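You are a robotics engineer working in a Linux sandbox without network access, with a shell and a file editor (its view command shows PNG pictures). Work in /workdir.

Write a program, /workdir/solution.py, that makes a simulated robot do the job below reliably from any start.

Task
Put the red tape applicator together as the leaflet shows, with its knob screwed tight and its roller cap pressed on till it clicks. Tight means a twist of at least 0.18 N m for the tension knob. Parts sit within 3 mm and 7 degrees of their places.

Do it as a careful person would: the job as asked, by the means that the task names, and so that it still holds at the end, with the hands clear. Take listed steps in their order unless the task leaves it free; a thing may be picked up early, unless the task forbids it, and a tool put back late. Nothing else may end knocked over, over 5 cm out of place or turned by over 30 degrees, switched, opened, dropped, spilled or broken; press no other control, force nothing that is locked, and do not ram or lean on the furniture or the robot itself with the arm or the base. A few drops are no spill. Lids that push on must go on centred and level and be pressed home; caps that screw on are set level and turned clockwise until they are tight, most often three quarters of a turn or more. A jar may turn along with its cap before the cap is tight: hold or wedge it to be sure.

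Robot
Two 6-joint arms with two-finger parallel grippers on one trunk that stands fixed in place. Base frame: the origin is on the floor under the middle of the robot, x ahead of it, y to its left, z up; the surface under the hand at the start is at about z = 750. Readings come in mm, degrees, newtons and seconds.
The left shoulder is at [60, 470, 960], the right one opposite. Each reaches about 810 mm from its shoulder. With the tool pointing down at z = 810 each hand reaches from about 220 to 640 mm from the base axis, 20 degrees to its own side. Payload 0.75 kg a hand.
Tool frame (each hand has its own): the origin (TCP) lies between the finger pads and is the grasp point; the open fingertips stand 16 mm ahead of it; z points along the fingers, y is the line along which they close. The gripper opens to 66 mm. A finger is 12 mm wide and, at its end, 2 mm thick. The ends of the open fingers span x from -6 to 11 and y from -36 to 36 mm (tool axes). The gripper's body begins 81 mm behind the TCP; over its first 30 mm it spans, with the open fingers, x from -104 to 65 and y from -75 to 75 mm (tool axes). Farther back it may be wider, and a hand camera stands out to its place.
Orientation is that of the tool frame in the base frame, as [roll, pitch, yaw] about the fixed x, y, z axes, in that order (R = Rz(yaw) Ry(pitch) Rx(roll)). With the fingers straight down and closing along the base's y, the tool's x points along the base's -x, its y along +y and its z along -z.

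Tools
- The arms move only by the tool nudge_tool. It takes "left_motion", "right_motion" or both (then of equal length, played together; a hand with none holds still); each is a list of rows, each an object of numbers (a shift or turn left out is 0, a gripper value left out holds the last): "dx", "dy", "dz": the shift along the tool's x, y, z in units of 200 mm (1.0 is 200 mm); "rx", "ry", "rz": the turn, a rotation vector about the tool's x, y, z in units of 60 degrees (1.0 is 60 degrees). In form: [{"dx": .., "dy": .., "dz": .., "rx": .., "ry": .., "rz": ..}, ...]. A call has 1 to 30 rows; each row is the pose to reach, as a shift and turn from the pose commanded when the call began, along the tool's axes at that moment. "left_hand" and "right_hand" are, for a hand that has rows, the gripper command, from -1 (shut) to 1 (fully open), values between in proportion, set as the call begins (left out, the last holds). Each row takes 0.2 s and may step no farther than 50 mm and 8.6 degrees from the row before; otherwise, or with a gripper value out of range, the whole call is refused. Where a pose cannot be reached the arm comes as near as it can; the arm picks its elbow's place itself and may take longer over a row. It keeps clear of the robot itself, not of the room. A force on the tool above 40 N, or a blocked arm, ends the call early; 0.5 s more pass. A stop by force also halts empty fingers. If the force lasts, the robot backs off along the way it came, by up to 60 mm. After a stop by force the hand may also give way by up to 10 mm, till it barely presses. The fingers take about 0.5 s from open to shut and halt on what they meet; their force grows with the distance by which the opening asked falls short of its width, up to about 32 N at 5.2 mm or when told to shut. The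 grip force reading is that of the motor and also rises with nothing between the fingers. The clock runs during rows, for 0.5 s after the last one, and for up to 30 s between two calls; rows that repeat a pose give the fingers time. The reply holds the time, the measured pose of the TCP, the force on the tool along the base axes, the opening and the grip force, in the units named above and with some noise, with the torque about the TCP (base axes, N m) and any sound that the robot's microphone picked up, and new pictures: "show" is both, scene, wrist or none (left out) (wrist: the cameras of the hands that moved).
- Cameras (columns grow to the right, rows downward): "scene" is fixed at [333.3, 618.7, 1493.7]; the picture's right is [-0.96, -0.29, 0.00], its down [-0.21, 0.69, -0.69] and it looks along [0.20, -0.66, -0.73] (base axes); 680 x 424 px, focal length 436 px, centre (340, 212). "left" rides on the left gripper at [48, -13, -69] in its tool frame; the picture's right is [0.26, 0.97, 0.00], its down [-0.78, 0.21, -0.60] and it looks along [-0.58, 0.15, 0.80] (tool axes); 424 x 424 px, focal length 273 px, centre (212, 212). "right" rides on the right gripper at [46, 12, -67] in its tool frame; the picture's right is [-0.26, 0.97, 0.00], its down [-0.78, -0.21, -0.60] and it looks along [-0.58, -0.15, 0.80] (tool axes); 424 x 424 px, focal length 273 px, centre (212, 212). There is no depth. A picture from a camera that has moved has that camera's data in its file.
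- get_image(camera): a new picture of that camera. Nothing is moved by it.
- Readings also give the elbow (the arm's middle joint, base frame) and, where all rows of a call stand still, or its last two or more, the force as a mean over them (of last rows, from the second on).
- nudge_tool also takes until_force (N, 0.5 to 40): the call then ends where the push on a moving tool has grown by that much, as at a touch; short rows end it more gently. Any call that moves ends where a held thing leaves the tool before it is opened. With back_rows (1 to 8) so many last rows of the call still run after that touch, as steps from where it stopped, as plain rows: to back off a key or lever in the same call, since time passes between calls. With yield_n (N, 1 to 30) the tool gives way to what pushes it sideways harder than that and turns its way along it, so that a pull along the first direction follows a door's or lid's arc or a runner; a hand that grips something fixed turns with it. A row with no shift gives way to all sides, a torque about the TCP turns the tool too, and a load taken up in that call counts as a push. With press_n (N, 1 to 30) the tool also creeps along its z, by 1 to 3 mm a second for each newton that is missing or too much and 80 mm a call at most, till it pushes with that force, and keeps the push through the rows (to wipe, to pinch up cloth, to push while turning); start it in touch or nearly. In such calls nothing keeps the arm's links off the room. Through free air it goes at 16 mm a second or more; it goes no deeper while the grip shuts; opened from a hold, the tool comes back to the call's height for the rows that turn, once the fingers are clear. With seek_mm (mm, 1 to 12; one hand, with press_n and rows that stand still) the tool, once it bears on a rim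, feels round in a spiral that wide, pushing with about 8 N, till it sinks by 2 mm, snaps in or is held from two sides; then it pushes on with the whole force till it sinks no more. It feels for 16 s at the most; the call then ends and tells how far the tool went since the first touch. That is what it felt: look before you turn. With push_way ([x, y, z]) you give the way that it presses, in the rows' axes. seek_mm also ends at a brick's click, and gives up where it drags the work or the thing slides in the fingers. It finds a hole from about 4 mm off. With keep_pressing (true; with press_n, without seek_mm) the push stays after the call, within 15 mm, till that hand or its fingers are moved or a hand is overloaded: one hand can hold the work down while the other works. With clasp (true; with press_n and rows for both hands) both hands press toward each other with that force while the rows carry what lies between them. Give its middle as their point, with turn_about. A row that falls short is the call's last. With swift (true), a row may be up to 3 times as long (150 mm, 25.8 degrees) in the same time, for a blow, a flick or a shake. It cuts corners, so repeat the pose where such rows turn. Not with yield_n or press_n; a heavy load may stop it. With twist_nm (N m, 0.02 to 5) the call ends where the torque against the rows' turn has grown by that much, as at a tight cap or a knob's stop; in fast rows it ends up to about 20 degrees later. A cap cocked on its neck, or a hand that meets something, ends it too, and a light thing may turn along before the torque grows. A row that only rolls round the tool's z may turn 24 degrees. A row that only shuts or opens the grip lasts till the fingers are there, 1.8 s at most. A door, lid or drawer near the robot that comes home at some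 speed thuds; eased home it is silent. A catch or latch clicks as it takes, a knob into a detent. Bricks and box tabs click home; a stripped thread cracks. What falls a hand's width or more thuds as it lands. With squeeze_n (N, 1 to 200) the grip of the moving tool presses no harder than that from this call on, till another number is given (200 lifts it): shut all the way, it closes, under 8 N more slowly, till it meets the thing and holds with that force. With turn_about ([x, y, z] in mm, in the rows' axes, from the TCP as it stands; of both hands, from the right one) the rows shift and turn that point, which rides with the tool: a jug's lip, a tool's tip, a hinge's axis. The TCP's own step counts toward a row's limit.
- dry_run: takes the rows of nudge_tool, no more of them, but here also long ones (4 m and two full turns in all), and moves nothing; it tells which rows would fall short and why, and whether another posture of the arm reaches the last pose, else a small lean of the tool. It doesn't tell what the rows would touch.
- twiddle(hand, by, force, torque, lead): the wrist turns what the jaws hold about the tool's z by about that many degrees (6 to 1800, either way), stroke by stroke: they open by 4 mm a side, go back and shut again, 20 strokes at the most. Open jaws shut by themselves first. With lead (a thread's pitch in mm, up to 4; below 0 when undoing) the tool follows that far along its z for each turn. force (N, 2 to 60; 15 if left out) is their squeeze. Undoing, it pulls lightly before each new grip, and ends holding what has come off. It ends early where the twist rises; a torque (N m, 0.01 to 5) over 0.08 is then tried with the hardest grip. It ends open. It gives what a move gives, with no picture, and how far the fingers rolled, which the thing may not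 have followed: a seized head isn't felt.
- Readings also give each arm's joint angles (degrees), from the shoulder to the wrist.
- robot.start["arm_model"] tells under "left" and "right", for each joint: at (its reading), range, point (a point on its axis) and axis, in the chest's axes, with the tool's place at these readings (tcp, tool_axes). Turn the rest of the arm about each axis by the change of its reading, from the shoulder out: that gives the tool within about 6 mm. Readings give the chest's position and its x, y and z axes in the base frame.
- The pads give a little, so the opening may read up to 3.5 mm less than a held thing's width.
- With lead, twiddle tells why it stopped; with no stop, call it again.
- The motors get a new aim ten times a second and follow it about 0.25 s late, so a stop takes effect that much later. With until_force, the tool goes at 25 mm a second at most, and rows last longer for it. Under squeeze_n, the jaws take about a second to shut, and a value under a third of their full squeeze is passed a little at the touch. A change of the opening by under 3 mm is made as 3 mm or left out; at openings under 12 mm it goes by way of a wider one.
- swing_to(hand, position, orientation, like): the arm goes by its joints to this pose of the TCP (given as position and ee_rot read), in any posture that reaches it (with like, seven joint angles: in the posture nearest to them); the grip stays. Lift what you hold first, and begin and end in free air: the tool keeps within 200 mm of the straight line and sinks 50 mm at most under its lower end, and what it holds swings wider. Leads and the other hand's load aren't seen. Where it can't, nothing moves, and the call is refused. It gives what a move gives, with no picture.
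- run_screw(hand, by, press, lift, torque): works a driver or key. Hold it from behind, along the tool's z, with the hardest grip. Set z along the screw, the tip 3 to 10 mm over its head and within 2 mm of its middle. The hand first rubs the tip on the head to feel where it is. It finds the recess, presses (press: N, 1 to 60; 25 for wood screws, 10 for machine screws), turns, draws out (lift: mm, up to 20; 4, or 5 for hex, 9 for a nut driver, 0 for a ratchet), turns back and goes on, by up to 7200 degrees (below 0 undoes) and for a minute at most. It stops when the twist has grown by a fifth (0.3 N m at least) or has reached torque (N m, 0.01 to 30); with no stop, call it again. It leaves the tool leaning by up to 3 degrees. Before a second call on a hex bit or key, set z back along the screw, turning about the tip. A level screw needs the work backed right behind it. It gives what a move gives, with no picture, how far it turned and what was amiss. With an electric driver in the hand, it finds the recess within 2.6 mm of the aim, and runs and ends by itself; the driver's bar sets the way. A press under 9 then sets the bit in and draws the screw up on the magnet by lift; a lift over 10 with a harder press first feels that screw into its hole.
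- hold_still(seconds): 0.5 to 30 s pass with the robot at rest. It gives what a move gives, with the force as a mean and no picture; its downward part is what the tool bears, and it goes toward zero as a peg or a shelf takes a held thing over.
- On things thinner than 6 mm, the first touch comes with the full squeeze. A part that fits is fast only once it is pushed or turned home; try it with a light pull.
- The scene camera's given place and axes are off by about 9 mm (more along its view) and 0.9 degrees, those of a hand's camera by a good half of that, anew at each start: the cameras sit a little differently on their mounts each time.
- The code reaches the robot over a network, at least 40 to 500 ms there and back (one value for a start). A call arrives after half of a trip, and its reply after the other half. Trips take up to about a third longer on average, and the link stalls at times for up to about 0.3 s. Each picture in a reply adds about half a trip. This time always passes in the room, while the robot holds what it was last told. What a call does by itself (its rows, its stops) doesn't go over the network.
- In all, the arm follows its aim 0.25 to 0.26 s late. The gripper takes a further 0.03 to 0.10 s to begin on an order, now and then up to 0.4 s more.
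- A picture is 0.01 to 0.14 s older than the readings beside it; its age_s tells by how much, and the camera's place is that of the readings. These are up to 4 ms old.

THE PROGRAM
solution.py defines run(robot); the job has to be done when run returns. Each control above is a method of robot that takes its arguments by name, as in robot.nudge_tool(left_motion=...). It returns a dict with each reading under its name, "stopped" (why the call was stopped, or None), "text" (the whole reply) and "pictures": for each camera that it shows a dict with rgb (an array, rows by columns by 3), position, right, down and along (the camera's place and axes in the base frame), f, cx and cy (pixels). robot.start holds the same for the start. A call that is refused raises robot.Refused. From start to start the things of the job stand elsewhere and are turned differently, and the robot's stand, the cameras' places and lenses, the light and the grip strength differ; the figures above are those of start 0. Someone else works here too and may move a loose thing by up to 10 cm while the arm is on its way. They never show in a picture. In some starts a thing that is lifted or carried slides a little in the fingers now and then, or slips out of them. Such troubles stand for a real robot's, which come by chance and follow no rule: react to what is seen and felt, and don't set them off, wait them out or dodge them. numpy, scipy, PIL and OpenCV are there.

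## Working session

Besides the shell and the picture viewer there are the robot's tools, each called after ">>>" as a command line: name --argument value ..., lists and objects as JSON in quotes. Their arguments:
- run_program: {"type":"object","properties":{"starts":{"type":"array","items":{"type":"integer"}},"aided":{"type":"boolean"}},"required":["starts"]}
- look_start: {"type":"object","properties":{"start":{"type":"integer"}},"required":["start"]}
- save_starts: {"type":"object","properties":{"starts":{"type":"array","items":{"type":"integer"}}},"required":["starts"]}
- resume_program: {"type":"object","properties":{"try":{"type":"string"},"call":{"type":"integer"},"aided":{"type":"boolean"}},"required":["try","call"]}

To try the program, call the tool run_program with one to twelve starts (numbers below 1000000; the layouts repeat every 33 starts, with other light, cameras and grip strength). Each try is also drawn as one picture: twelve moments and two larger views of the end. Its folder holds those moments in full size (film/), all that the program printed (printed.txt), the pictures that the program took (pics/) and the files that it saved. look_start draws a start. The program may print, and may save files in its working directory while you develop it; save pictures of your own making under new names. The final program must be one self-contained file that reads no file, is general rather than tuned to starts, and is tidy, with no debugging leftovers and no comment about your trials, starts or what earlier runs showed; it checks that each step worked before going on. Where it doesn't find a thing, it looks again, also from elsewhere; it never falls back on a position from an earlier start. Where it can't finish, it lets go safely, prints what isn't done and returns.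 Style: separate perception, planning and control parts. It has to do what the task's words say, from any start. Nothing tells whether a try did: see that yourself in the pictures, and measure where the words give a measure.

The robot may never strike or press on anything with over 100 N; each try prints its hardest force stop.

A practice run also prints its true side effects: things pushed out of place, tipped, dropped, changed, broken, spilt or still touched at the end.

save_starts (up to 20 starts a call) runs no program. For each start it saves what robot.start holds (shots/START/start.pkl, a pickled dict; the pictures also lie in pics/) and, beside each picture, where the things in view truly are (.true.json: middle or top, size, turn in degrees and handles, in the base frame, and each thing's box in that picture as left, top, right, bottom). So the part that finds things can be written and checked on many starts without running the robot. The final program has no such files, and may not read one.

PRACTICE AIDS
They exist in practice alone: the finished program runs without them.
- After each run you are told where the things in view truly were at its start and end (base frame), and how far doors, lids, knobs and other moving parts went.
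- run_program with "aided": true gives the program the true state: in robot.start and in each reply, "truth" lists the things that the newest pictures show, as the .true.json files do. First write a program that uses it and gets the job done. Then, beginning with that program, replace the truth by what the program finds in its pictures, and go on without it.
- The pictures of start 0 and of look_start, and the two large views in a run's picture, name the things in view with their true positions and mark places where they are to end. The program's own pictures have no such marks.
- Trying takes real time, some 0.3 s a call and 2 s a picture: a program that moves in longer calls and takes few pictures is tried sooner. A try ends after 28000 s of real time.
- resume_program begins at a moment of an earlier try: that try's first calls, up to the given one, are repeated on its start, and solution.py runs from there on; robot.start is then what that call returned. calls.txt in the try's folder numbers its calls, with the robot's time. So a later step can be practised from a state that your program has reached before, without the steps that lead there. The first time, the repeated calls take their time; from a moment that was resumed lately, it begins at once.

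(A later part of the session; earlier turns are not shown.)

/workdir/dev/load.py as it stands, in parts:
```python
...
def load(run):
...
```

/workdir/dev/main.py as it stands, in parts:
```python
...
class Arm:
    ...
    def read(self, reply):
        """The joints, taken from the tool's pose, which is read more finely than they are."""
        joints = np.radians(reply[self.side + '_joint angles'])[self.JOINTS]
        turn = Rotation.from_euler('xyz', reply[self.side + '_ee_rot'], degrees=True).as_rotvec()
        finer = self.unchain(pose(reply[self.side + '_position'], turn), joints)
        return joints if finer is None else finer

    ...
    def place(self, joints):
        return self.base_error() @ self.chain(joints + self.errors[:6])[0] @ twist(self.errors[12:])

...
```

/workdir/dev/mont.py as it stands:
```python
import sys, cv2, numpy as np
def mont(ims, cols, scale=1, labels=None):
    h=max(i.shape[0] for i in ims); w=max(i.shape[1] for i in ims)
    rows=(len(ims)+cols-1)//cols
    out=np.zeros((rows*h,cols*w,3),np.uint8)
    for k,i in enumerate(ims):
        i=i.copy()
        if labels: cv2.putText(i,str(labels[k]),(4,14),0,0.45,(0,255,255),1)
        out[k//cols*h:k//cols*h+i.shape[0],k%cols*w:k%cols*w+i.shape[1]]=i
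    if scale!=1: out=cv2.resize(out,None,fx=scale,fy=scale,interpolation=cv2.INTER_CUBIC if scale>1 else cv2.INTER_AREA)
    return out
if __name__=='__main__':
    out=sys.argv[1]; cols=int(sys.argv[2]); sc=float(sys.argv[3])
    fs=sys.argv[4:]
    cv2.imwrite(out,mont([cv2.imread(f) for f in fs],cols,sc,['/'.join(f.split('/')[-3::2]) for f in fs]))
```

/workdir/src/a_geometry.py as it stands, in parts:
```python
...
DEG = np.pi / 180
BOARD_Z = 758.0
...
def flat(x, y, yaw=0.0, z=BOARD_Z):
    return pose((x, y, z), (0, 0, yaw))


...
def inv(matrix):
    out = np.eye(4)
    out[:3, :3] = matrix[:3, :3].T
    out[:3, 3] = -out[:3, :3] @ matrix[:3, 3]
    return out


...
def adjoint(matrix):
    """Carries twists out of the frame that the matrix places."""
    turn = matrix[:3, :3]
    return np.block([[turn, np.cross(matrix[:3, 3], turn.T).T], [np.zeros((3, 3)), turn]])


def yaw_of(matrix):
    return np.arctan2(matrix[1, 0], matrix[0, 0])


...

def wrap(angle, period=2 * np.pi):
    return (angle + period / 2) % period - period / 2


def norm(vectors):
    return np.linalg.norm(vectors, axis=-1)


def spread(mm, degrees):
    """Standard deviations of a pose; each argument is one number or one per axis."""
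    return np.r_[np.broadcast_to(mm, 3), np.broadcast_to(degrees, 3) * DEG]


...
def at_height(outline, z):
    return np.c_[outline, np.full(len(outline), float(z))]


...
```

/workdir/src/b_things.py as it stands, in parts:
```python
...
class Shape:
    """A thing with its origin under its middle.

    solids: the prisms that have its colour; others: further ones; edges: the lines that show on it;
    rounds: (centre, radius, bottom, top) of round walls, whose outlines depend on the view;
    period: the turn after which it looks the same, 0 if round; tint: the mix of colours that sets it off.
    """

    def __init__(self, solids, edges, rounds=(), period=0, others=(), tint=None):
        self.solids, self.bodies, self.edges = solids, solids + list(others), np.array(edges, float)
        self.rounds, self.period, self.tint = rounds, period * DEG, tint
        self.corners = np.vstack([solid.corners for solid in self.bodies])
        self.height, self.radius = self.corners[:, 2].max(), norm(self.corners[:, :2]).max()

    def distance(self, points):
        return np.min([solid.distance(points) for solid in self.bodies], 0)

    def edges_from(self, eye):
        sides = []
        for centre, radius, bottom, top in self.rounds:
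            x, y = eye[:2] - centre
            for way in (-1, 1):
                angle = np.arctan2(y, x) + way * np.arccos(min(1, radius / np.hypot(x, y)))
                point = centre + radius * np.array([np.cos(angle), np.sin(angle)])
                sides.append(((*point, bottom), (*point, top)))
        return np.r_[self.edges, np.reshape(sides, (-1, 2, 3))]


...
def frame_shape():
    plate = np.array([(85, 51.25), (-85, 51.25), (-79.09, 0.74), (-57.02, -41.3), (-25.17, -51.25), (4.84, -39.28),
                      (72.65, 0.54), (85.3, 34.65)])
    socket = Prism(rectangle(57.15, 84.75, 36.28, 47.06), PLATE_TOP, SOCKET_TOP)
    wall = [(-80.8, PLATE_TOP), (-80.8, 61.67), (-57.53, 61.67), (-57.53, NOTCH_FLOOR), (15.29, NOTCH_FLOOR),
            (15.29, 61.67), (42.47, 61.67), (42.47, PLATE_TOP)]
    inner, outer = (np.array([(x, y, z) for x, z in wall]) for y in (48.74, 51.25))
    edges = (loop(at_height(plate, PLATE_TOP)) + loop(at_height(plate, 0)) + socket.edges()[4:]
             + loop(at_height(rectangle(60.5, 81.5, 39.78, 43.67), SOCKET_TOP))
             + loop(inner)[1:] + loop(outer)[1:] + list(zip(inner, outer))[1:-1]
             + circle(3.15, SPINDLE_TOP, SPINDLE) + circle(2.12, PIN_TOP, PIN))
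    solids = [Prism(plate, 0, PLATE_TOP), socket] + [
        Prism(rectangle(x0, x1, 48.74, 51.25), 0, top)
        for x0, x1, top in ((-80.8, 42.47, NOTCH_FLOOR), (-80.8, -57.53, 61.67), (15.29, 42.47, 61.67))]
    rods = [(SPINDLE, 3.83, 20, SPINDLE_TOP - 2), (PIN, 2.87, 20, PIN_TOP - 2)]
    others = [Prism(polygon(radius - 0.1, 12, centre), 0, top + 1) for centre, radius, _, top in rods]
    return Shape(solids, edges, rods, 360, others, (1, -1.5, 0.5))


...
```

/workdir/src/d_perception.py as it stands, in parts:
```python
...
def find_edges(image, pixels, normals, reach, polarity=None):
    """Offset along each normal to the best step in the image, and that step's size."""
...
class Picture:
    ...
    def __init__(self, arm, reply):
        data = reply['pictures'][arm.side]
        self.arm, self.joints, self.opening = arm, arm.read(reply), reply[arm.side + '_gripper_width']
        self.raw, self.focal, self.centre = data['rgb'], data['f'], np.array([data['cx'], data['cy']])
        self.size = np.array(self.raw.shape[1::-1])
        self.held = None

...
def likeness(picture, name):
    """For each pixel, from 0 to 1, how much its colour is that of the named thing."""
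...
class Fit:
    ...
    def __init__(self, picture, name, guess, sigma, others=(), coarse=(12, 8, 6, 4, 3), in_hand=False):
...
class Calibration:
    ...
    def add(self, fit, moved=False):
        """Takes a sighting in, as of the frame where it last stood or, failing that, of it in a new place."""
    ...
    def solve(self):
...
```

```bash
cd /workdir; cat src/d_perception.py
```

```text
# ---------------------------------------------------------------- perception

def sample(image, pixels):
    where = (pixels - 0.5).astype(np.float32)
    return cv2.remap(image, where[..., 0], where[..., 1], cv2.INTER_LINEAR, borderMode=cv2.BORDER_REPLICATE)


def find_edges(image, pixels, normals, reach, polarity=None):
    """Offset along each normal to the best step in the image, and that step's size."""
    offsets = np.arange(-reach - 1.5, reach + 1.51, 0.5)
    lines = pixels[:, None] + offsets[:, None] * normals[:, None]
    profile = sum(sample(image, lines + k * (normals[:, None, ::-1] * (-1, 1))) for k in (-1, 0, 1)) / 3
    steps, offsets = profile[:, 3:] - profile[:, :-3], (offsets[3:] + offsets[:-3]) / 2
    steps = norm(steps) if polarity is None else steps * polarity[:, None]
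    before, here, after = steps[:, :-2], steps[:, 1:-1], steps[:, 2:]
    score = np.where((here >= before) & (here > after), here * np.exp(-0.5 * (offsets[1:-1] / reach) ** 2), 0)
    best = np.arange(len(pixels)), score.argmax(1)
    bend = np.minimum(before[best] - 2 * here[best] + after[best], -1e-9)
    fine = np.clip(0.5 * (before[best] - after[best]) / bend, -1, 1) * 0.5
    return offsets[1:-1][best[1]] + fine, np.where(score[best] > 0, here[best], 0)


class Picture:
    """A hand camera's picture; the camera's place follows the arm's calibration."""

    def __init__(self, arm, reply):
        data = reply['pictures'][arm.side]
        self.arm, self.joints, self.opening = arm, arm.read(reply), reply[arm.side + '_gripper_width']
        self.raw, self.focal, self.centre = data['rgb'], data['f'], np.array([data['cx'], data['cy']])
        self.size = np.array(self.raw.shape[1::-1])
        self.held = None

    def smooth(self, blur=0.5):
        return cv2.GaussianBlur(self.raw.astype(np.float32), (0, 0), blur)

    def tool(self):
        return self.arm.place(self.joints)

    def camera(self):
        return self.tool() @ self.arm.mount

    def project(self, points):
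        """Pixels of points given in the camera's axes."""
        return points[..., :2] / np.maximum(points[..., 2:], 1) * self.focal + self.centre

    def rays(self, pixels):
        return np.c_[(pixels - self.centre) / self.focal, np.ones(len(pixels))]

    def on_plane(self, pixel, z):
        camera = self.camera()
        ray = camera[:3, :3] @ self.rays(np.array([pixel]))[0]
        return camera[:3, 3] + ray * (z - camera[2, 3]) / min(ray[2], -0.05)

    def silhouette(self, clouds, grow=0):
        """Mask of the convex hulls of these point sets, given in the camera's axes."""
        mask = np.zeros(self.raw.shape[:2], np.uint8)
        for cloud in clouds:
            hull = cv2.convexHull(((self.project(cloud) - 0.5).clip(-3000, 3000) * 8).round().astype(np.int32))
            cv2.fillConvexPoly(mask, hull, 1, shift=3)
        return cv2.dilate(mask, np.ones((2 * grow + 1,) * 2, np.uint8)) > 0

    def covered(self, with_held=True):
        """Where the hand itself, or what it holds, is in the way."""
        finger = np.r_[finger_corners(self.opening, 0), finger_corners(self.opening, 50),
                       finger_corners(self.opening, 78)[2:]]
        clouds = [finger, finger * (1, -1, 1)]
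        if with_held and self.held:
            clouds += [apply(self.held[1], solid.corners) for solid in SHAPES[self.held[0]].bodies]
        return self.silhouette([apply(inv(self.arm.mount), cloud) for cloud in clouds], 4)

    def shows(self, pixels, covered):
        inside = ((pixels > 4) & (pixels < self.size - 4)).all(-1)
        column, row = np.moveaxis(np.where(inside[..., None], pixels, 0).astype(int), -1, 0)
        return inside & ~covered[row, column]

    def edge_rates(self, points, normals):
        """How far edge points move along their normals for a twist in the camera's axes."""
        rate = np.c_[normals, -(normals * points[:, :2]).sum(1) / points[:, 2]] * self.focal / points[:, 2:]
        return np.c_[rate, np.cross(points, rate)]


def fit_mount(picture):
    """Finds how the camera sits on the hand from the outlines of the open fingers."""
    lines = []
    for way in (1, -1):
        near, far = (finger_corners(picture.opening, depth) * (1, way, 1) for depth in (0, 1))
        for start, step, lengths, outward in ((near[1], far[1] - near[1], np.linspace(2, 26, 25), -way),
                                              (near[2], far[2] - near[2], np.linspace(2, 45, 30), way),
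                                              (near[0], near[2] - near[0], np.linspace(0.15, 0.85, 12), way)):
            lines += [(start + step * length, start + step * (length + 0.01 * outward)) for length in lengths]

    def outline(mount):
        points = apply(inv(mount), lines)
        pixels = picture.project(points)
        along = pixels[:, 1] - pixels[:, 0]
        return points[:, 0], pixels[:, 0], along[:, ::-1] * (-1, 1) / norm(along)[:, None]

    nominal = MOUNTS[picture.arm.side]
    points, _, normals = outline(nominal)
    shifts = np.array(list(product(range(-10, 11), range(-10, 11), range(-16, 17, 2))), float)
    pixels, light = picture.project(points - shifts[:, None]), np.log(picture.smooth(1.5).max(2) + 12)
    contrast = (sample(light, pixels + 4 * normals) - sample(light, pixels - 4 * normals)).clip(-0.3, 0.5)
    error = np.r_[shifts[contrast.sum(1).argmax()], 0, 0, 0]
    grey, prior = picture.smooth(0.6).mean(2), np.diag(spread((3, 3, 6), 0.3) ** -2)
    for reach in (6, 4, 4, 3, 3, 2, 2, 2, 2):
        points, pixels, normals = outline(nominal @ twist(error))
        image, least = (np.log(grey + 12), 0.15) if reach > 3 else (grey, 6)
        offset, step = find_edges(image, pixels, normals, reach, np.ones(len(pixels)))
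        weight = 3 * (step > least) * (pixels < picture.size - 3).all(1) / (1 + (4 * offset / reach) ** 2)
        rate = -picture.edge_rates(points, normals)
        error += np.linalg.solve(rate.T * weight @ rate + prior, rate.T @ (weight * offset) - prior @ error)
    return nominal @ twist(error), np.mean((step > least) & (np.abs(offset) < 0.6))


def tones(picture):
    """Logarithms of red over green, blue over green and green."""
    red, green, blue = np.log(picture.smooth(0.8) + 8).transpose(2, 0, 1)
    return np.dstack([red - green, blue - green, green])


def over(value, level, width=0.06):
    return np.clip((value - level) / width + 0.5, 0, 1)


def likeness(picture, name):
    """For each pixel, from 0 to 1, how much its colour is that of the named thing."""
    if name == 'frame':
        red, green, blue = picture.smooth(0.8).transpose(2, 0, 1)
        return over(np.minimum(red - green, red - 2 * green + blue) / (red + 15), 0.12, 0.2)
    red, blue, light = (tones(picture) - picture.arm.board_tone).transpose(2, 0, 1)
    grey = over(blue - red, 0.14, 0.14) * over(0.48, blue) * over(red, -0.3) * over(0.1, red)
    if name == 'ring':
        return over(-0.3, red, 0.4) * over(0.3, blue, 0.2)
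    if name == 'cap':
        return over(blue, 0.42, 0.3) * over(-0.15, red)
    if name == 'hub':
        return grey * over(light, -1.15, 0.3)
    if name in ('knob', 'roller'):
        return np.maximum(grey * over(-0.35, light, 0.2), over(-1.3, light, 0.3) * over(0.2, red))
    if name == 'tape':
        return np.maximum(over(red - blue, 0.25, 0.2) * over(blue, -0.65, 0.2) * over(0.35, red), grey)
    if name == 'holder':
        return over(red + 0.35 * blue, 0.035, 0.04) * over(0.3, red) * over(0.3, np.abs(blue)) * over(0, light, 0.2)
    yellow = over(-0.33 if name == 'collar' else -0.42, blue, 0.35)
    return np.maximum(yellow, over(light, 0.5, 0.2)) if name == 'collar' else yellow


class Fit:
    """A thing's pose in a picture, found by laying its model's edges on those that show.

    place: the pose; information: its inverse covariance in the thing's axes, from the picture alone;
    count: the outline's points in view; support: the share of them that lie on an edge of the picture;
    agreement: that share of all edge points.
    """

    def __init__(self, picture, name, guess, sigma, others=(), coarse=(12, 8, 6, 4, 3), in_hand=False):
        self.picture, self.name, self.shape, self.place, self.others = picture, name, SHAPES[name], guess, others
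        self.guess, self.camera, self.covered = guess, picture.camera(), picture.covered(not in_hand)
        self.count, self.support, self.agreement, self.information = 0, 0.0, 0.0, np.zeros((6, 6))
        self.colour, self.likeness = picture.smooth(), likeness(picture, name) if coarse else None
        prior = np.diag(sigma ** -2.0)
        for reach in tuple(coarse) + (2.5, 2, 1.5, 1.5, 1.2):
            points, pixels, normals, polarity = self.visible_edges()
            if len(points) < 8:
                return
            offset, found = self.measure(pixels, normals, polarity, reach)
            rate = picture.edge_rates(points, normals) @ adjoint(inv(self.camera) @ self.place)
            weight = found / (1 + ((2 if reach > 2.5 else 4) * offset / reach) ** 2) / (0.4 * reach) ** 2
            self.information = rate.T * weight @ rate
            pull = prior @ untwist(inv(self.place) @ guess)
            self.place = self.place @ twist(np.linalg.solve(self.information + prior, rate.T @ (weight * offset) + pull))
        close = found & (np.abs(offset) < 0.7)
        self.count, self.agreement = int((polarity != 0).sum()), close.mean()
        self.support = close[polarity != 0].sum() / max(self.count, 1)

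    def visible_edges(self):
        """Edge points in the camera's axes, their pixels and normals, and on which side an outline has the thing."""
        seen = inv(self.camera) @ self.place
        eye, project = inv(seen)[:3, 3], self.picture.project
        edges = self.shape.edges_from(eye)
        ends = project(apply(seen, edges))
        counts = np.clip(norm(ends[:, 1] - ends[:, 0]) / 3, 1, 100).round().astype(int)
        index = np.repeat(np.arange(len(edges)), counts)
        share = (np.arange(len(index)) - (np.cumsum(counts) - counts)[index] + 0.5) / counts[index]
        own = edges[index, 0] + share[:, None] * (edges[index, 1] - edges[index, 0])
        points = apply(seen, own)
        keep = self.picture.shows(project(points), self.covered) & (points[:, 2] > 20)
        for solid in self.shape.bodies:
            keep &= ~solid.hides(eye, own)
        for name, place in self.others:
            change = inv(place) @ self.place
            for solid in SHAPES[name].bodies:
                keep &= ~solid.hides(apply(change, eye), apply(change, own), -1.0)
        points, along = points[keep], (ends[:, 1] - ends[:, 0])[index[keep]]
        pixels, normals = project(points), along[:, ::-1] * (-1, 1) / (norm(along)[:, None] + 1e-9)
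        beside = [apply(inv(seen), self.picture.rays(pixels + way * 0.7 * normals) * 2000) for way in (1, -1)]
        hits = [np.any([solid.hides(eye, far, 0) for solid in self.shape.solids], 0) for far in beside]
        return points, pixels, normals, hits[0] * 1.0 - hits[1]

    def measure(self, pixels, normals, polarity, reach):
        if reach > 2.5:
            offset, step = find_edges(self.likeness, pixels, normals, reach, polarity)
            return offset, step > 0.1
        offset, step = find_edges(self.colour, pixels, normals, reach)
        if self.shape.tint:
            tinted = find_edges(self.colour @ np.float32(self.shape.tint), pixels, normals, reach, polarity)
            offset, step = np.where(polarity != 0, tinted, (offset, step))
        return offset, step > 5


GRID = 2.0
WORK_AREA = np.dstack(np.meshgrid(np.arange(130, 780, GRID), np.arange(-640, 640, GRID)))


def from_above(pictures, images, area, z):
    """Weighted sum of these images, laid on a level plane, and the sum of the weights."""
    total, weights = 0, 0
    for picture, image in zip(pictures, images):
        points = apply(inv(picture.camera()), np.dstack([area, np.full(area.shape[:2], z)]))
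        pixels = picture.project(points)
        weight = np.float32(picture.shows(pixels, picture.covered()) * (300 / norm(points)) ** 2)
        total, weights = total + (sample(image, pixels).T * weight.T).T, weights + weight
    return total, weights


def board_tone(pictures):
    """The board's colour to this camera: the median over the middle of the work area."""
    total, weights = from_above(pictures, map(tones, pictures), WORK_AREA[150:-150, 70:-100], BOARD_Z)
    return np.median(total[weights > 0] / weights[weights > 0, None], 0).astype(np.float32)


def find_board(pictures):
    """Pose of the rectangle along whose border the colour steps most clearly from the board's to another."""
    total, weights = from_above(pictures, [tones(p) - p.arm.board_tone for p in pictures], WORK_AREA, BOARD_Z)
    unlike = np.minimum(norm(total / (weights[..., None] + 1e-6) / (0.1, 0.1, 0.5)), 1.5)
    unlike = np.where(weights > 0, unlike, 0.5).astype(np.float32)
    area, found = np.dstack(np.mgrid[-230:231, -120:121][::-1]) * GRID, []
    for yaw in np.arange(-8, 8.1, 0.5) * DEG:
        outside = (np.abs(area @ rot((0, 0, yaw))[:2, :2]) - np.array(BOARD_SIZE) / 2).max(2)
        border = np.float32(np.clip(outside / GRID, -1, 1) * np.exp(-(outside / 8) ** 2))
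        score = cv2.filter2D(unlike - 0.5, -1, border, borderType=cv2.BORDER_CONSTANT)
        found.append((score.max(), flat(*WORK_AREA.reshape(-1, 2)[score.argmax()], yaw)))
    return max(found, key=lambda entry: entry[0])[1]


def spots(pictures, name, allowed, count):
    """The likeliest places of a thing, at any turn: its colour fills its sections, and not the ring around them."""
    shape, likes, score = SHAPES[name], [likeness(picture, name) for picture in pictures], 0
    steps = int((shape.radius + 12) / GRID)
    radius = norm(np.dstack(np.mgrid[-steps:steps + 1, -steps:steps + 1])) * GRID
    rows, columns = (np.flatnonzero(allowed.any(axis)) for axis in (1, 0))
    window = np.s_[max(rows[0] - steps, 0):rows[-1] + steps, max(columns[0] - steps, 0):columns[-1] + steps]
    area, radii = WORK_AREA[window], np.arange(0, shape.radius + 3, 1.0)
    heights = [1.5] if name == 'frame' else [1.5, 0.5 * shape.height, 0.8 * shape.height]
    for z in heights:
        share = [np.mean(shape.distance(at_height(polygon(r, 60), z)) < 0) for r in radii]
        total, weights = from_above(pictures, likes, area, BOARD_Z + z)
        reach = radii[np.flatnonzero(share)[-1]]
        for sign, kernel in ((1, np.interp(radius, radii, share)), (-0.8, (radius > reach + 2) & (radius < reach + 11))):
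            filled, seen = (cv2.filter2D(image, -1, np.float32(kernel / kernel.sum())) for image in (total, weights))
            score = score + sign * filled / (seen + 0.15) / len(heights)
    score, found = np.where(allowed[window], score, 0), []
    while len(found) < count and score.max() > 0.12:
        found.append(area.reshape(-1, 2)[score.argmax()])
        score[norm(area - found[-1]) < shape.radius + 8] = 0
    return found


def matches(picture, name, spot, leeway, step):
    """Slides the thing's silhouette over its colour near a spot; gives (score, pose) for each turn, best first."""
    shape, back, clear = SHAPES[name], inv(picture.camera()), np.float32(~picture.covered())
    pad, found = 300, []
    like, clear = np.pad(likeness(picture, name) * clear, pad), np.pad(clear, pad)
    middle = np.array([*spot, BOARD_Z + shape.height / 4])
    pixel, scale = picture.project(apply(back, middle)), picture.focal / max(apply(back, middle)[2], 50)
    reach, band = int(leeway * scale) + 1, int(np.clip(0.2 * shape.radius, 4, 12) * scale) + 1
    for yaw in np.arange(0, shape.period, step) if shape.period else [0]:
        clouds = [picture.project(apply(back @ flat(*spot, yaw), solid.corners)) for solid in shape.solids]
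        low, high = np.vstack(clouds).min(0).astype(int) - band - 1, np.vstack(clouds).max(0).astype(int) + band + 2
        (x0, y0), (x1, y1) = low - reach + pad, high + reach + pad
        if min(x0, y0) < 0 or max(x1, y1) > len(like):
            continue
        inside = np.zeros((high - low)[::-1], np.float32)
        for cloud in clouds:
            cv2.fillConvexPoly(inside, cv2.convexHull(((cloud - 0.5 - low) * 8).astype(np.int32)), 1.0, shift=3)
        score = 0
        for sign, stamp in ((1, inside), (-1, cv2.dilate(inside, np.ones((2 * band + 1,) * 2)) - inside)):
            filled, seen = (cv2.matchTemplate(image[y0:y1, x0:x1], stamp, cv2.TM_CCORR) for image in (like, clear))
            score = score + sign * filled / (0.85 * seen + 0.15 * stamp.sum())
        _, best, _, shift = cv2.minMaxLoc(score)
        found.append((best, flat(*picture.on_plane(pixel + shift - reach, middle[2])[:2], yaw)))
    return sorted(found, key=lambda entry: -entry[0])


def locate(picture, name, spot, others=(), rough=False):
    """The best fit of a thing that stands near this spot, or None; rough is for an arm not yet calibrated."""
    shape, fits = SHAPES[name], []
    sigma, coarse = (spread(25, 7), (24, 18, 14, 12, 10, 8, 6, 5, 4, 3)) if rough else (spread((6, 6, 1.5), (0.4, 0.4, 8)), (5, 3))
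    tries, apart = (9, 5 * DEG) if name == 'hub' else (4, min(25 * DEG, shape.period / 4))
    for _, place in matches(picture, name, spot, max(0.7 * shape.radius, 8), 30 * DEG)[:1]:
        spot = place[:2, 3]
    for score, place in matches(picture, name, spot, max(0.3 * shape.radius, 5), 10 * DEG):
        fresh = all(abs(wrap(yaw_of(place) - yaw_of(fit.guess), shape.period)) > apart for fit in fits)
        if score > 0.25 and fresh and len(fits) < tries and all(fit.agreement < 0.9 for fit in fits):
            fits.append(Fit(picture, name, place, sigma, others, coarse))
            fits[-1].merit = score + fits[-1].support + 2 * fits[-1].agreement
    fits = [fit for fit in fits if fit.count > (70 if name == 'frame' else 10) and fit.support > 0.55]
    return max(fits, key=lambda fit: fit.merit, default=None)


def find_frame(picture, others=()):
    """The frame's fit, wherever in this picture it is, or None."""
    for spot in spots([picture], 'frame', np.ones(WORK_AREA.shape[:2], bool), 3):
        fit = locate(picture, 'frame', spot, others, rough=True)
        if fit:
            return fit
    return None


def find_thing(pictures, name, allowed, others):
    """The best fit of a thing in any of these pictures, or None."""
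    fits = []
    for spot in spots(pictures, name, allowed, 3):
        middle = np.array([*spot, BOARD_Z + SHAPES[name].height / 2])
        views = [(norm(p.camera()[:3, 3] - middle), p) for p in pictures
                 if p.shows(p.project(apply(inv(p.camera()), middle)), p.covered())]
        fits += [locate(picture, name, spot, others) for _, picture in sorted(views, key=lambda view: view[0])[:3]]
    return max(filter(None, fits), key=lambda fit: fit.merit, default=None)


class Calibration:
    """Finds both arms' errors from sightings of the frame, which lies flat on the board."""
    NOISE = np.diag(spread(0.25, 0.08) ** 2)

    def __init__(self, arms):
        self.arms, self.sightings, self.stands, self.cost = list(arms), [], [], 0.0

    def add(self, fit, moved=False):
        """Takes a sighting in, as of the frame where it last stood or, failing that, of it in a new place."""
        seen = inv(fit.camera) @ fit.place
        carry = adjoint(seen)
        scatter = carry @ np.linalg.inv(fit.information + 1e-6 * np.eye(6)) @ carry.T + self.NOISE
        whiten = np.linalg.cholesky(np.linalg.inv(scatter)).T
        errors, stands = [arm.errors for arm in self.arms], self.stands
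        for anew in (False, True)[moved or not stands:]:
            self.stands = stands + [flat(*fit.place[:2, 3], yaw_of(fit.place))] * anew
            self.sightings.append((fit.picture.arm, fit.picture.joints, seen, whiten, len(self.stands) - 1))
            cost = self.solve()
            if cost < self.cost + 45:
                self.cost = cost
                return True
            self.sightings.pop()
            self.stands = stands
            for arm, error in zip(self.arms, errors):
                arm.errors = error
        return False

    def solve(self):
        size = 36 + 3 * len(self.stands)
        prior = np.r_[Arm.ERROR_SPREAD, Arm.ERROR_SPREAD, np.full(size - 36, 1e3)] ** -2
        for _ in range(8):
            state = np.r_[self.arms[0].errors, self.arms[1].errors, np.zeros(size - 36)]
            normal, pull, cost = np.diag(prior), -prior * state, prior @ state ** 2
            for arm, joints, seen, whiten, stand in self.sightings:
                back, first = inv(arm.place(joints) @ arm.mount), 18 * self.arms.index(arm)
                miss = whiten @ untwist(seen @ inv(back @ self.stands[stand]))
                twists = np.c_[-arm.error_twists(joints), adjoint(self.stands[stand])[:, (0, 1, 5)]]
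                rate, index = whiten @ adjoint(back) @ twists, np.r_[first:first + 18, 36 + 3 * stand + np.arange(3)]
                normal[np.ix_(index, index)] += rate.T @ rate
                pull[index] += rate.T @ miss
                cost += miss @ miss
            step = np.linalg.solve(normal, pull)
            for arm, change in zip(self.arms, (step[:18], step[18:36])):
                arm.errors = arm.errors + change
            self.stands = [place @ flat(*change, z=0) for place, change in zip(self.stands, step[36:].reshape(-1, 3))]
            if step @ pull < 0.05:
                break
        self.covariance = np.linalg.inv(normal)
        return cost
```

```bash
cd /workdir; cat solution.py; cat dev/rec.py dev/load.py; cat dev/t6.py
```

```text
import sys; sys.path.insert(0,'/workdir/dev')
from main import *; from rec import *
np.set_printoptions(precision=2,suppress=True,linewidth=170)
def run(robot):
    R=Rec(robot); sys.stdout=open('out.txt','w')
    try: go(R)
    finally: R.save(); sys.stdout.flush()
def go(R):
    H={s:Hand(R,s) for s in SIDES}; cal=Calibration(h.arm for h in H.values())
    for h in H.values(): h.arm.mount,q=fit_mount(Picture(h.arm,R.start))
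    park=lambda h: h.swing(pointing((290,420*SIDES[h.side],1010),0))
    park(H['right']); pics=[]
    for s,h in H.items():
        R.tag='survey'
        for x,y in ((290,80),(520,60),(540,230),(500,400),(280,410),(290,250)):
            h.swing(view_pose(h.arm,np.array([x,y*SIDES[s],BOARD_Z]),330,BOARD_Z+170)); pics.append(h.look())
            f=find_frame(pics[-1])
            if f: print(s,x,y,f.count,f.support,cal.add(f),cal.cost)
        park(h)
    for s,h in H.items():
        R.tag='cal'
        for P in telling_views(cal,h.arm,cal.stands[-1][:3,3]+(0,0,20),5):
            h.swing(P); f=find_frame(h.look())
            print(s,P[:3,3],f and (f.count,f.support,cal.add(f),cal.cost))
        park(h)
    print(len(cal.stands),cal.stands[-1][:3,3],R.truth['frame']['centre'],R.log[-1][2]['t'])
    for s,h in H.items():
        for n,t in list(R.truth.items()):
            c=np.array(t['centre'],float)
            if n in ('frame','board','holder') or (c[1]>0)!=(s=='left'): continue
            R.tag='close '+n
            try:
                h.swing(view_pose(h.arm,c,150 if n not in('hub','tape') else 200,BOARD_Z+80)); h.look()
                V=view_poses(h.arm,c,190,BOARD_Z+80); V=[v for v in V if h.arm.solve(v) is not None]
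                if V: h.swing(V[int(len(V)*.97)]); h.look()
            except Trouble as e: print(n,e)
        park(h)
    rng=np.random.default_rng(1); D=[]
    for s,h in H.items():
        R.tag='settle'
        for k in range(4):
            G=pointing((390+rng.normal()*15,(40+rng.normal()*15)*SIDES[s],885),rng.uniform(-1.5,.3)*SIDES[s]); h.swing(up(25)@pose(rng.normal(size=3)*[8,8,0])@G); h.slide(G,6)
            tq=h.arm.solve(G,h.joints); o=[]
            for it in range(7):
                miss=tq-h.joints; D.append((s,k,it,h.aim,h.joints,tq,h.reply['t'])); o.append('%.1f,%.1f,%.1f'%tuple(h.place[:3,3]-G[:3,3]))
                way=np.where(abs(miss)>np.array([.03,.06,.04,.2,.2,.3])*DEG,np.sign(miss),h.way)
                aim=h.aim+miss*.8*(way==np.sign(miss))+.7*(h.lead(tq,way)-h.lead(tq,h.way)); h.way=way
                h.send([aim]*2)
            print(s,' '.join(o))
        park(h)
    pickle.dump(D,open('settle.pkl','wb'))
    pickle.dump({s:(h.arm.errors,h.arm.mount) for s,h in H.items()},open('cal.pkl','wb'))
    print('t',R.log[-1][2]['t'])
"""dev: wraps the robot and records all replies"""
import pickle, sys, numpy as np
NAMES={'applicator frame':'frame','brake ring':'ring','tape hub':'hub','parcel tape':'tape','pressure collar':'collar','tension knob':'knob','press roller':'roller','roller cap':'cap','tear bar':'bar','palm grip':'grip','slotted holder':'holder','applicator board':'board'}
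class Rec:
    def __init__(s,r):
        s._r=r; s.Refused=r.Refused; s.start=r.start; s.log=[('start',{},r.start)]; s.truth={}; s.up(r.start); s.tag=''
    def up(s,r):
        for t in r.get('truth') or []:
            if t['name'] in NAMES: s.truth[NAMES[t['name']]]=t
        r['known']=dict(s.truth)
    def __getattr__(s,n):
        f=getattr(s._r,n)
        def g(**k):
            r=f(**k); s.up(r); r['tag']=s.tag; s.log.append((n,k,r)); return r
        return g
    def save(s,f='log.pkl'): pickle.dump(s.log,open(f,'wb'))
import os,sys,pickle,time; sys.path.insert(0,'/workdir/dev')
from main import *
from mont import mont
np.set_printoptions(precision=2,suppress=True,linewidth=170)
def load(run):
    L=pickle.load(open(f'/workdir/runs/{run}/log.pkl','rb')); f=f'/workdir/runs/{run}/cal.pkl'
    arms={s:Arm(L[0][2],s) for s in SIDES}
    P=[]
    for i,(n,k,r) in enumerate(L):
        for s in SIDES:
            if s in r.get('pictures',{}):
                p=Picture(arms[s],r); p.tag=r.get('tag',''); p.known=r['known']; p.i=i; P.append(p)
    if not os.path.exists(f):
        c=Calibration(arms.values())
        for a in arms.values(): a.mount=fit_mount(Picture(a,L[0][2]))[0]
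        for p in P:
            if p.tag in('survey','cal'):
                ft=find_frame(p)
                if ft: c.add(ft)
        pickle.dump({s:(a.errors,a.mount) for s,a in arms.items()},open(f,'wb'))
    cal=pickle.load(open(f,'rb'))
    for s,a in arms.items(): a.errors,a.mount=cal[s]
    for s,a in arms.items(): a.board_tone=board_tone([p for p in P if p.tag=='survey' and p.arm is a])
    # gauge: truth -> calibrated world, from the frame
    p=[p for p in P if p.tag=='cal'][-1]; ft=find_frame(p); G=np.eye(4)
    if ft: G=flat(*ft.place[:2,3],yaw_of(ft.place))@inv(tp(p.known['frame']))
    G[:3,:3]=np.eye(3) if ft is None else rot((0,0,0)); 
    if ft: G[:2,3]=ft.place[:2,3]-p.known['frame']['centre'][:2]
    for p in P: p.at={n:G@tp(t,BOARD_Z+(3 if n=='bar' else 0)) for n,t in p.known.items()}
    return P
def tp(t,z=BOARD_Z): return flat(*t['centre'][:2],t['yaw']*DEG,z)
def crop(p,pt,half=60,s=3,gain=1.3):
    u=p.project(apply(inv(p.camera()),pt)); x,y=np.clip(u.astype(int)-half,0,424-2*half)
    im=cv2.resize(np.clip(p.raw[y:y+2*half,x:x+2*half,::-1]*gain,0,255).astype(np.uint8),None,fx=s,fy=s,interpolation=cv2.INTER_CUBIC)
    return im,np.array([x,y])

def show(f,half=110,s=2,gain=1.4):
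    im,o=crop(f.picture,apply(f.place,(0,0,f.shape.height/3)),half,s,gain); pts,U,nm,pol=f.visible_edges()
    if len(U):
        off,ok=f.measure(U,nm,pol,1.2)
        for u,g,q in zip((U-o)*s,ok&(abs(off)<.7),pol): cv2.circle(im,(int(u[0]),int(u[1])),1,((0,255,0) if q else (255,200,0)) if g else (255,0,255),-1)
    return im
from load import *
ORDER=['frame','ring','cap','grip','tape','hub','holder','roller','knob','collar']
for run in sys.argv[1].split(','):
    A=load(run); P=[p for p in A if p.tag=='survey']; t0=time.time()
    for s in SIDES:
        Q=[p for p in P if p.arm.side==s]; Q[0].arm.board_tone=board_tone(Q)
    B=find_board(P); T=P[-1].at
    print(run,'board',B[:2,3]-T['board'][:2,3],round(wrap(yaw_of(B)-yaw_of(T['board']),np.pi/2)/DEG),'%.1f'%(time.time()-t0))
    if len(sys.argv)>2: continue
    ok=(np.abs(apply(inv(B),np.dstack([WORK_AREA,WORK_AREA[...,0]*0]))[...,:2])<np.array(BOARD_SIZE)/2+5).all(2); others=[]; o=[]
    for n in ORDER:
        f=find_thing(P,n,ok,others)
        if not f: o.append(n+':NONE'); continue
        others.append((n,f.place)); ok&=norm(WORK_AREA-f.place[:2,3])>(SHAPES[n].radius if n not in('frame','grip') else 30); per=SHAPES[n].period
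        o.append('%s:%.0f%s/%.2f'%(n,norm(f.place[:2,3]-T[n][:2,3]),',%d°'%(wrap(yaw_of(f.place)-yaw_of(T[n]),per)/DEG) if per else '',f.merit))
    print('  ',' '.join(o),'%.1f'%(time.time()-t0)); o=[]
    for p in A:
        if p.tag.startswith('close'):
            n=p.tag[6:]; n='holder' if n=='bar' else n; per=SHAPES[n].period
            f=find_thing([p],n,norm(WORK_AREA-p.at[n][:2,3])<120,[x for x in others if x[0]!=n])
            o.append(n+':NONE' if not f else '%s:%.0f%s/%.2f/%.1f'%(n,norm(f.place[:2,3]-p.at[n][:2,3]),',%d°'%(wrap(yaw_of(f.place)-yaw_of(p.at[n]),per)/DEG) if per else '',f.support,f.place[2,3]-BOARD_Z))
    print('  ',' '.join(o),'%.1f'%(time.time()-t0))
```

View /workdir/start0/pics/000_scene.png

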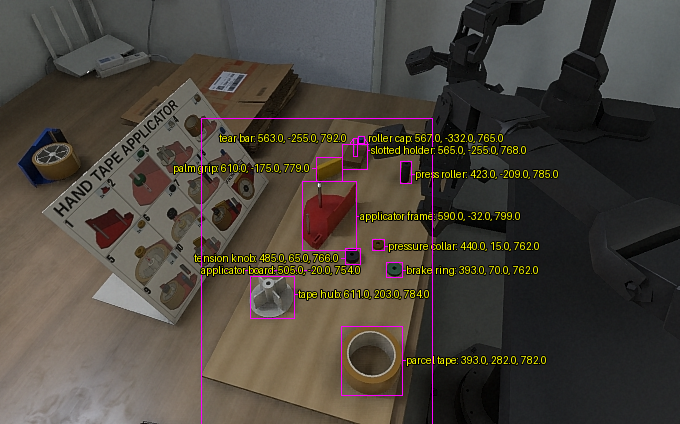

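```bash
cd /workdir; ls shots/3 shots/3/pics; python3 -c "
import json
d=json.load(open('shots/3/pics/000_scene.true.json'))
for t in (d if isinstance(d,list) else d.get('things',d)): print(t)
"; ls runs/011_start3 | head -20; cat dev/mont.py
```

```text
shots/3:
pics
start.pkl

shots/3/pics:
000_left.json
000_left.png
000_left.true.json
000_right.json
000_right.png
000_right.true.json
000_scene.json
000_scene.png
000_scene.true.json
{'name': 'applicator frame', 'centre': [396.0, 24.0, 799.0], 'size': [170.0, 102.0, 83.0], 'yaw': -90.0, 'tilt': 0, 'foot_top_z': [758.0, 841.0], 'box': [293, 166, 357, 241]}
{'name': 'brake ring', 'centre': [250.0, 228.0, 762.0], 'size': [32.0, 30.0, 8.0], 'yaw': -56.0, 'tilt': 0, 'foot_top_z': [758.0, 766.0], 'box': [397, 287, 419, 306]}
{'name': 'tape hub', 'centre': [400.0, 200.0, 784.0], 'size': [86.0, 82.0, 53.0], 'yaw': -90.0, 'tilt': 0, 'foot_top_z': [758.0, 811.0], 'box': [287, 245, 340, 298]}
{'name': 'parcel tape', 'centre': [343.0, 361.0, 782.0], 'size': [101.0, 101.0, 48.0], 'yaw': 19.0, 'tilt': 0, 'foot_top_z': [758.0, 806.0], 'box': [297, 311, 375, 395]}
{'name': 'pressure collar', 'centre': [284.0, 77.0, 762.0], 'size': [26.0, 25.0, 8.0], 'yaw': -34.0, 'tilt': 0, 'foot_top_z': [758.0, 766.0], 'box': [382, 227, 397, 240]}
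{'name': 'press roller', 'centre': [358.0, -255.0, 785.0], 'size': [22.0, 21.0, 54.0], 'yaw': 80.0, 'tilt': 0, 'foot_top_z': [758.0, 812.0], 'box': [359, 118, 369, 145]}
{'name': 'tear bar', 'centre': [413.0, -205.0, 792.0], 'size': [20.0, 3.0, 60.0], 'yaw': -90.0, 'tilt': 3, 'foot_top_z': [762.0, 822.0]}
{'name': 'palm grip', 'centre': [250.0, -196.0, 779.0], 'size': [70.0, 13.0, 42.0], 'yaw': 77.0, 'tilt': 0, 'foot_top_z': [758.0, 800.0], 'box': [404, 133, 419, 166]}
{'name': 'tension knob', 'centre': [513.0, 19.0, 766.0], 'size': [32.0, 30.0, 16.0], 'yaw': 113.0, 'tilt': 0, 'foot_top_z': [758.0, 774.0], 'box': [260, 197, 278, 212]}
{'name': 'roller cap', 'centre': [303.0, -148.0, 765.0], 'size': [15.0, 15.0, 14.0], 'yaw': -117.0, 'tilt': 0, 'foot_top_z': [758.0, 772.0], 'box': [382, 161, 389, 170]}
{'name': 'slotted holder', 'centre': [415.0, -205.0, 768.0], 'size': [70.0, 50.0, 20.0], 'yaw': -90.0, 'tilt': 0, 'foot_top_z': [758.0, 778.0], 'box': [322, 136, 349, 161]}
{'name': 'applicator board', 'centre': [355.0, 30.0, 754.0], 'size': [800.0, 330.0, 8.0], 'yaw': -90.0, 'tilt': 0, 'foot_top_z': [750.0, 758.0], 'box': [193, 117, 454, 424]}
{'name': 'applicator leaflet', 'centre': [686.0, 164.0, 883.0], 'size': [420.0, 193.0, 265.0], 'yaw': -100.0, 'tilt': 0, 'foot_top_z': [750.0, 1015.0], 'box': [0, 59, 254, 363]}
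{'name': 'flat cup carton first short base flap', 'centre': [714.0, -221.0, 786.0], 'handles': [[681.0, -222.0, 786.0]], 'moves': 'turns', 'axis': [0.05, -1.0, 0.0], 'pivot': [750.0, -140.0, 785.0], 'now': 0.1, 'shut_open': [90.0, 0.0], 'box': [213, 116, 230, 142]}
{'name': 'marker pen', 'centre': [505.0, 525.0, 759.0], 'size': [135.0, 20.0, 18.0], 'yaw': 7.0, 'tilt': 0, 'foot_top_z': [750.0, 768.0]}
{'name': 'used tissue carton first short base flap', 'centre': [742.0, -207.0, 818.0], 'handles': [[704.0, -207.0, 824.0]], 'moves': 'turns', 'axis': [0.0, -1.0, 0.0], 'pivot': [787.0, -117.0, 810.0], 'now': -8.8, 'shut_open': [90.0, 0.0], 'box': [191, 101, 219, 123]}
cal.pkl
calls.txt
film
film.png
log.pkl
out.txt
pics
printed.txt
solution.py
import sys, cv2, numpy as np
def mont(ims, cols, scale=1, labels=None):
    h=max(i.shape[0] for i in ims); w=max(i.shape[1] for i in ims)
    rows=(len(ims)+cols-1)//cols
    out=np.zeros((rows*h,cols*w,3),np.uint8)
    for k,i in enumerate(ims):
        i=i.copy()
        if labels: cv2.putText(i,str(labels[k]),(4,14),0,0.45,(0,255,255),1)
        out[k//cols*h:k//cols*h+i.shape[0],k%cols*w:k%cols*w+i.shape[1]]=i
    if scale!=1: out=cv2.resize(out,None,fx=scale,fy=scale,interpolation=cv2.INTER_CUBIC if scale>1 else cv2.INTER_AREA)
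    return out
if __name__=='__main__':
    out=sys.argv[1]; cols=int(sys.argv[2]); sc=float(sys.argv[3])
    fs=sys.argv[4:]
    cv2.imwrite(out,mont([cv2.imread(f) for f in fs],cols,sc,['/'.join(f.split('/')[-3::2]) for f in fs]))
```

```bash
cd /workdir; python3 - <<'E'
import json,numpy as np
rows=[]
for k in range(33):
    d=json.load(open(f'shots/{k}/pics/000_scene.true.json')); d=d if isinstance(d,list) else d['things']
    T={t['name']:t for t in d}; b=T['applicator board']['centre']
    g=lambda n:T.get(n,{}).get('yaw',np.nan)
    y=lambda n:T.get(n,{'centre':[0,np.nan]})['centre'][1]-b[1]
    rows.append([g('applicator frame'),g('tape hub'),g('palm grip'),g('tear bar')]+[y(n) for n in('applicator frame','brake ring','tape hub','parcel tape','pressure collar','tension knob','press roller','roller cap','palm grip')])
R=np.array(rows); np.set_printoptions(linewidth=200,precision=0,suppress=True)
for i,n in enumerate(['frame','hub','grip','bar']): print(n,R[:,i])
print(np.nanmin(R[:,4:],0),np.nanmax(R[:,4:],0))
E
python3 - <<'E'
import re
p='/workdir/src/b_things.py'; s=open(p).read()
s=s.replace("0 if round; tint: the mix of colours that sets it off.","0 if round.")
s=s.replace("others=(), tint=None):","others=()):").replace("self.rounds, self.period, self.tint = rounds, period * DEG, tint","self.rounds, self.period = rounds, period * DEG")
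s=s.replace("rods, 360, others, (1, -1.5, 0.5))","rods, 360, others)")
s=s.replace("""norm(self.corners[:, :2]).max()

    def distance""","""norm(self.corners[:, :2]).max()
        grid = at_height(np.mgrid[-96:97:12, -96:97:12].reshape(2, -1).T, 1.5)
        self.underside = np.r_[grid[self.distance(grid) < 0] * (1, 1, 0), self.corners[self.corners[:, 2] < 5]]

    def distance""")
open(p,'w').write(s)
p='/workdir/src/d_perception.py'; s=open(p).read()
s=s.replace("""        if reach > 2.5:
            offset, step = find_edges(self.likeness, pixels, normals, reach, polarity)
            return offset, step > 0.1
        offset, step = find_edges(self.colour, pixels, normals, reach)
        if self.shape.tint:
            tinted = find_edges(self.colour @ np.float32(self.shape.tint), pixels, normals, reach, polarity)
            offset, step = np.where(polarity != 0, tinted, (offset, step))
""","""        if reach > 2.5 and self.likeness is not None:
            offset, step = find_edges(self.likeness, pixels, normals, reach, polarity)
            return offset, step > 0.1
        offset, step = find_edges(self.colour, pixels, normals, reach)
""")
s=s.replace("def __init__(self, picture, name, guess, sigma, others=(), coarse","def __init__(self, picture, name, guess, prior, others=(), coarse")
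s=s.replace("likeness(picture, name) if coarse else None\n        prior = np.diag(sigma ** -2.0)\n","likeness(picture, name) if coarse and name != 'bar' else None\n")
s=s.replace("""class Fit:""","""def belief(mm, degrees, axes=np.eye(4)):
    \"\"\"Inverse covariance of a thing's pose, from its spreads along and about axes that are placed on the thing.\"\"\"
    carry = adjoint(inv(axes))
    return carry.T * spread(mm, degrees) ** -2.0 @ carry


class Fit:""")
s=s.replace("sigma, coarse = (spread(25, 7), (24, 18, 14, 12, 10, 8, 6, 5, 4, 3)) if rough else (spread((6, 6, 1.5), (0.4, 0.4, 8)), (5, 3))",
"prior = belief(25, 7) if rough else belief((6, 6, 1.5), (0.4, 0.4, 8))\n    coarse = (24, 18, 14, 12, 10, 8, 6, 5, 4, 3) if rough else (5, 3)")
s=s.replace("Fit(picture, name, place, sigma, others, coarse)","Fit(picture, name, place, prior, others, coarse)")
a=s.index("    def add(self, fit, moved=False):"); b=s.index("    def solve(self):")
s=s[:a]+'''    def add(self, fit, moved=False):
        """Takes a sighting in, as of the frame where it last stood or, if that fits far better, in a new place."""
        if min(fit.support, fit.agreement) < 0.7:
            return
        seen = inv(fit.camera) @ fit.place
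        carry = adjoint(seen)
        scatter = carry @ np.linalg.inv(fit.information + 1e-6 * np.eye(6)) @ carry.T + self.NOISE
        sighting = (fit.picture.arm, fit.picture.joints, seen, np.linalg.cholesky(np.linalg.inv(scatter)).T)
        errors, stands, sightings, trials = [arm.errors for arm in self.arms], self.stands, self.sightings, []
        for anew in (False, True)[moved or not stands:]:
            self.restore(errors, stands + [level(fit.place, BOARD_Z)] * anew, sightings)
            self.sightings = sightings + [(*sighting, len(self.stands) - 1)]
            trials.append((self.solve() + 25 * anew, [arm.errors for arm in self.arms], self.stands, self.sightings))
        self.restore(*min(trials, key=lambda trial: trial[0])[1:])
        self.solve()

    def restore(self, errors, stands, sightings):
        self.stands, self.sightings = stands, sightings
        for arm, error in zip(self.arms, errors):
            arm.errors = error

'''+s[b:]
s=s.replace("self.arms, self.sightings, self.stands, self.cost = list(arms), [], [], 0.0","self.arms, self.sightings, self.stands = list(arms), [], []")
s=s.replace("""        for _ in range(8):
            state""","""        for leniency in (1e4, 1e3, 200, 50, 25, 25, 25):
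            state""")
s=s.replace("""                normal[np.ix_(index, index)] += rate.T @ rate
                pull[index] += rate.T @ miss
                cost += miss @ miss
""","""                weight = 1 / (1 + miss @ miss / leniency)
                normal[np.ix_(index, index)] += weight * rate.T @ rate
                pull[index] += weight * rate.T @ miss
                cost -= leniency * np.log(weight)
""")
s=s.replace("""            if step @ pull < 0.05:
                break
""","")
open(p,'w').write(s)
p='/workdir/src/a_geometry.py'; s=open(p).read()
s=s.replace("""def wrap(""",'''def level(matrix, z=None):
    """The pose set upright, at its own height or this one."""
    return flat(*matrix[:2, 3], yaw_of(matrix), matrix[2, 3] if z is None else z)


def wrap(''')
open(p,'w').write(s)
E
grep -n "def over" -A2 src/d_perception.py; python3 -c "
import pickle;s=pickle.load(open('/workdir/shots/3/start.pkl','rb'));print(s['arm_model']['left']['range'],s['arm_model']['left']['point'],s['arm_model']['left']['axis'],s['arm_model']['left']['at']); print(s.keys())"
```

```text
frame [  76.   64.  -90.  -90.    8.   92.  159.  100.   61.  -90.   85.   -4.   87.   -2.  -29.  170. -174.  -69. -142.  -90.    0.  122.  -90.  157.   -1.  -90. -158.  -91.  -29. -124.  148.  159.   97.]
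hub [ -32.   54.  175.  -90.  174.   61.    3.  -17.  113.  -69.  -76.   -2.  -90. -148.  -82. -174.   17.   71.  -27.   44.   18.   13.  167. -151.   11.   17.  115.   98.  132.  148.  -90. -166.  -32.]
grip [-130.  -23.   88.   77.  -93.  -34.   36.  130. -102.   12. -141.    8.    4.  -32.  -79.  126. -175.  146.  -80.  -63.  -77.  170.   40. -110.  -77.   91.  178.  -51.  157.   49.   85.  159. -137.]
bar [-90. -91. -90. -90. -91. -90. -91. -91. -90. -90. -90.  nan -90. -90. -90. -91. -90.  nan -90. -90. -88. -90. -90. -91. -91. -90. -90. -90. -90. -91. -90. -90. -88.]
[ -53.  -22.   21.  244.  -35.  -18. -322. -314. -325.] [  68.  287.  301.  363.  323.  229. -108. -102. -109.]
123:def over(value, level, width=0.06):
124-    return np.clip((value - level) / width + 0.5, 0, 1)
125-
[[-175.0, 175.0], [-104.0, 70.0], [0.0, 0.0], [2.0, 178.0], [-175.0, 175.0], [-105.0, 126.0], [-175.0, 175.0]] [[60.0, 470.0, -48.0], [60.0, 470.0, 0.0], [60.0, 470.0, 0.0], [152.1, 387.6, 279.8], [300.3, 255.0, 259.6], [374.5, 188.6, 249.5], [372.7, 190.2, 144.8]] [[0.0, 0.0, -1.0], [0.6668, 0.7452, 0.0], [0.0, 0.0, 0.0], [0.6668, 0.7452, 0.0], [-0.7414, 0.6634, 0.1009], [0.6668, 0.7453, -0.0001], [0.0169, -0.015, 0.9997]] [41.82, 12.59, 0.0, 83.2, 0.01, 85.5, 41.58]
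dict_keys(['stopped', 'text', 't', 'left_position', 'left_ee_rot', 'left_wrist_force', 'left_torque', 'left_gripper_width', 'left_grasp_force', 'left_joint angles', 'left_elbow', 'right_position', 'right_ee_rot', 'right_wrist_force', 'right_torque', 'right_gripper_width', 'right_grasp_force', 'right_joint angles', 'right_elbow', 'chest position', 'chest axes', 'pictures', 'arm_model'])
```

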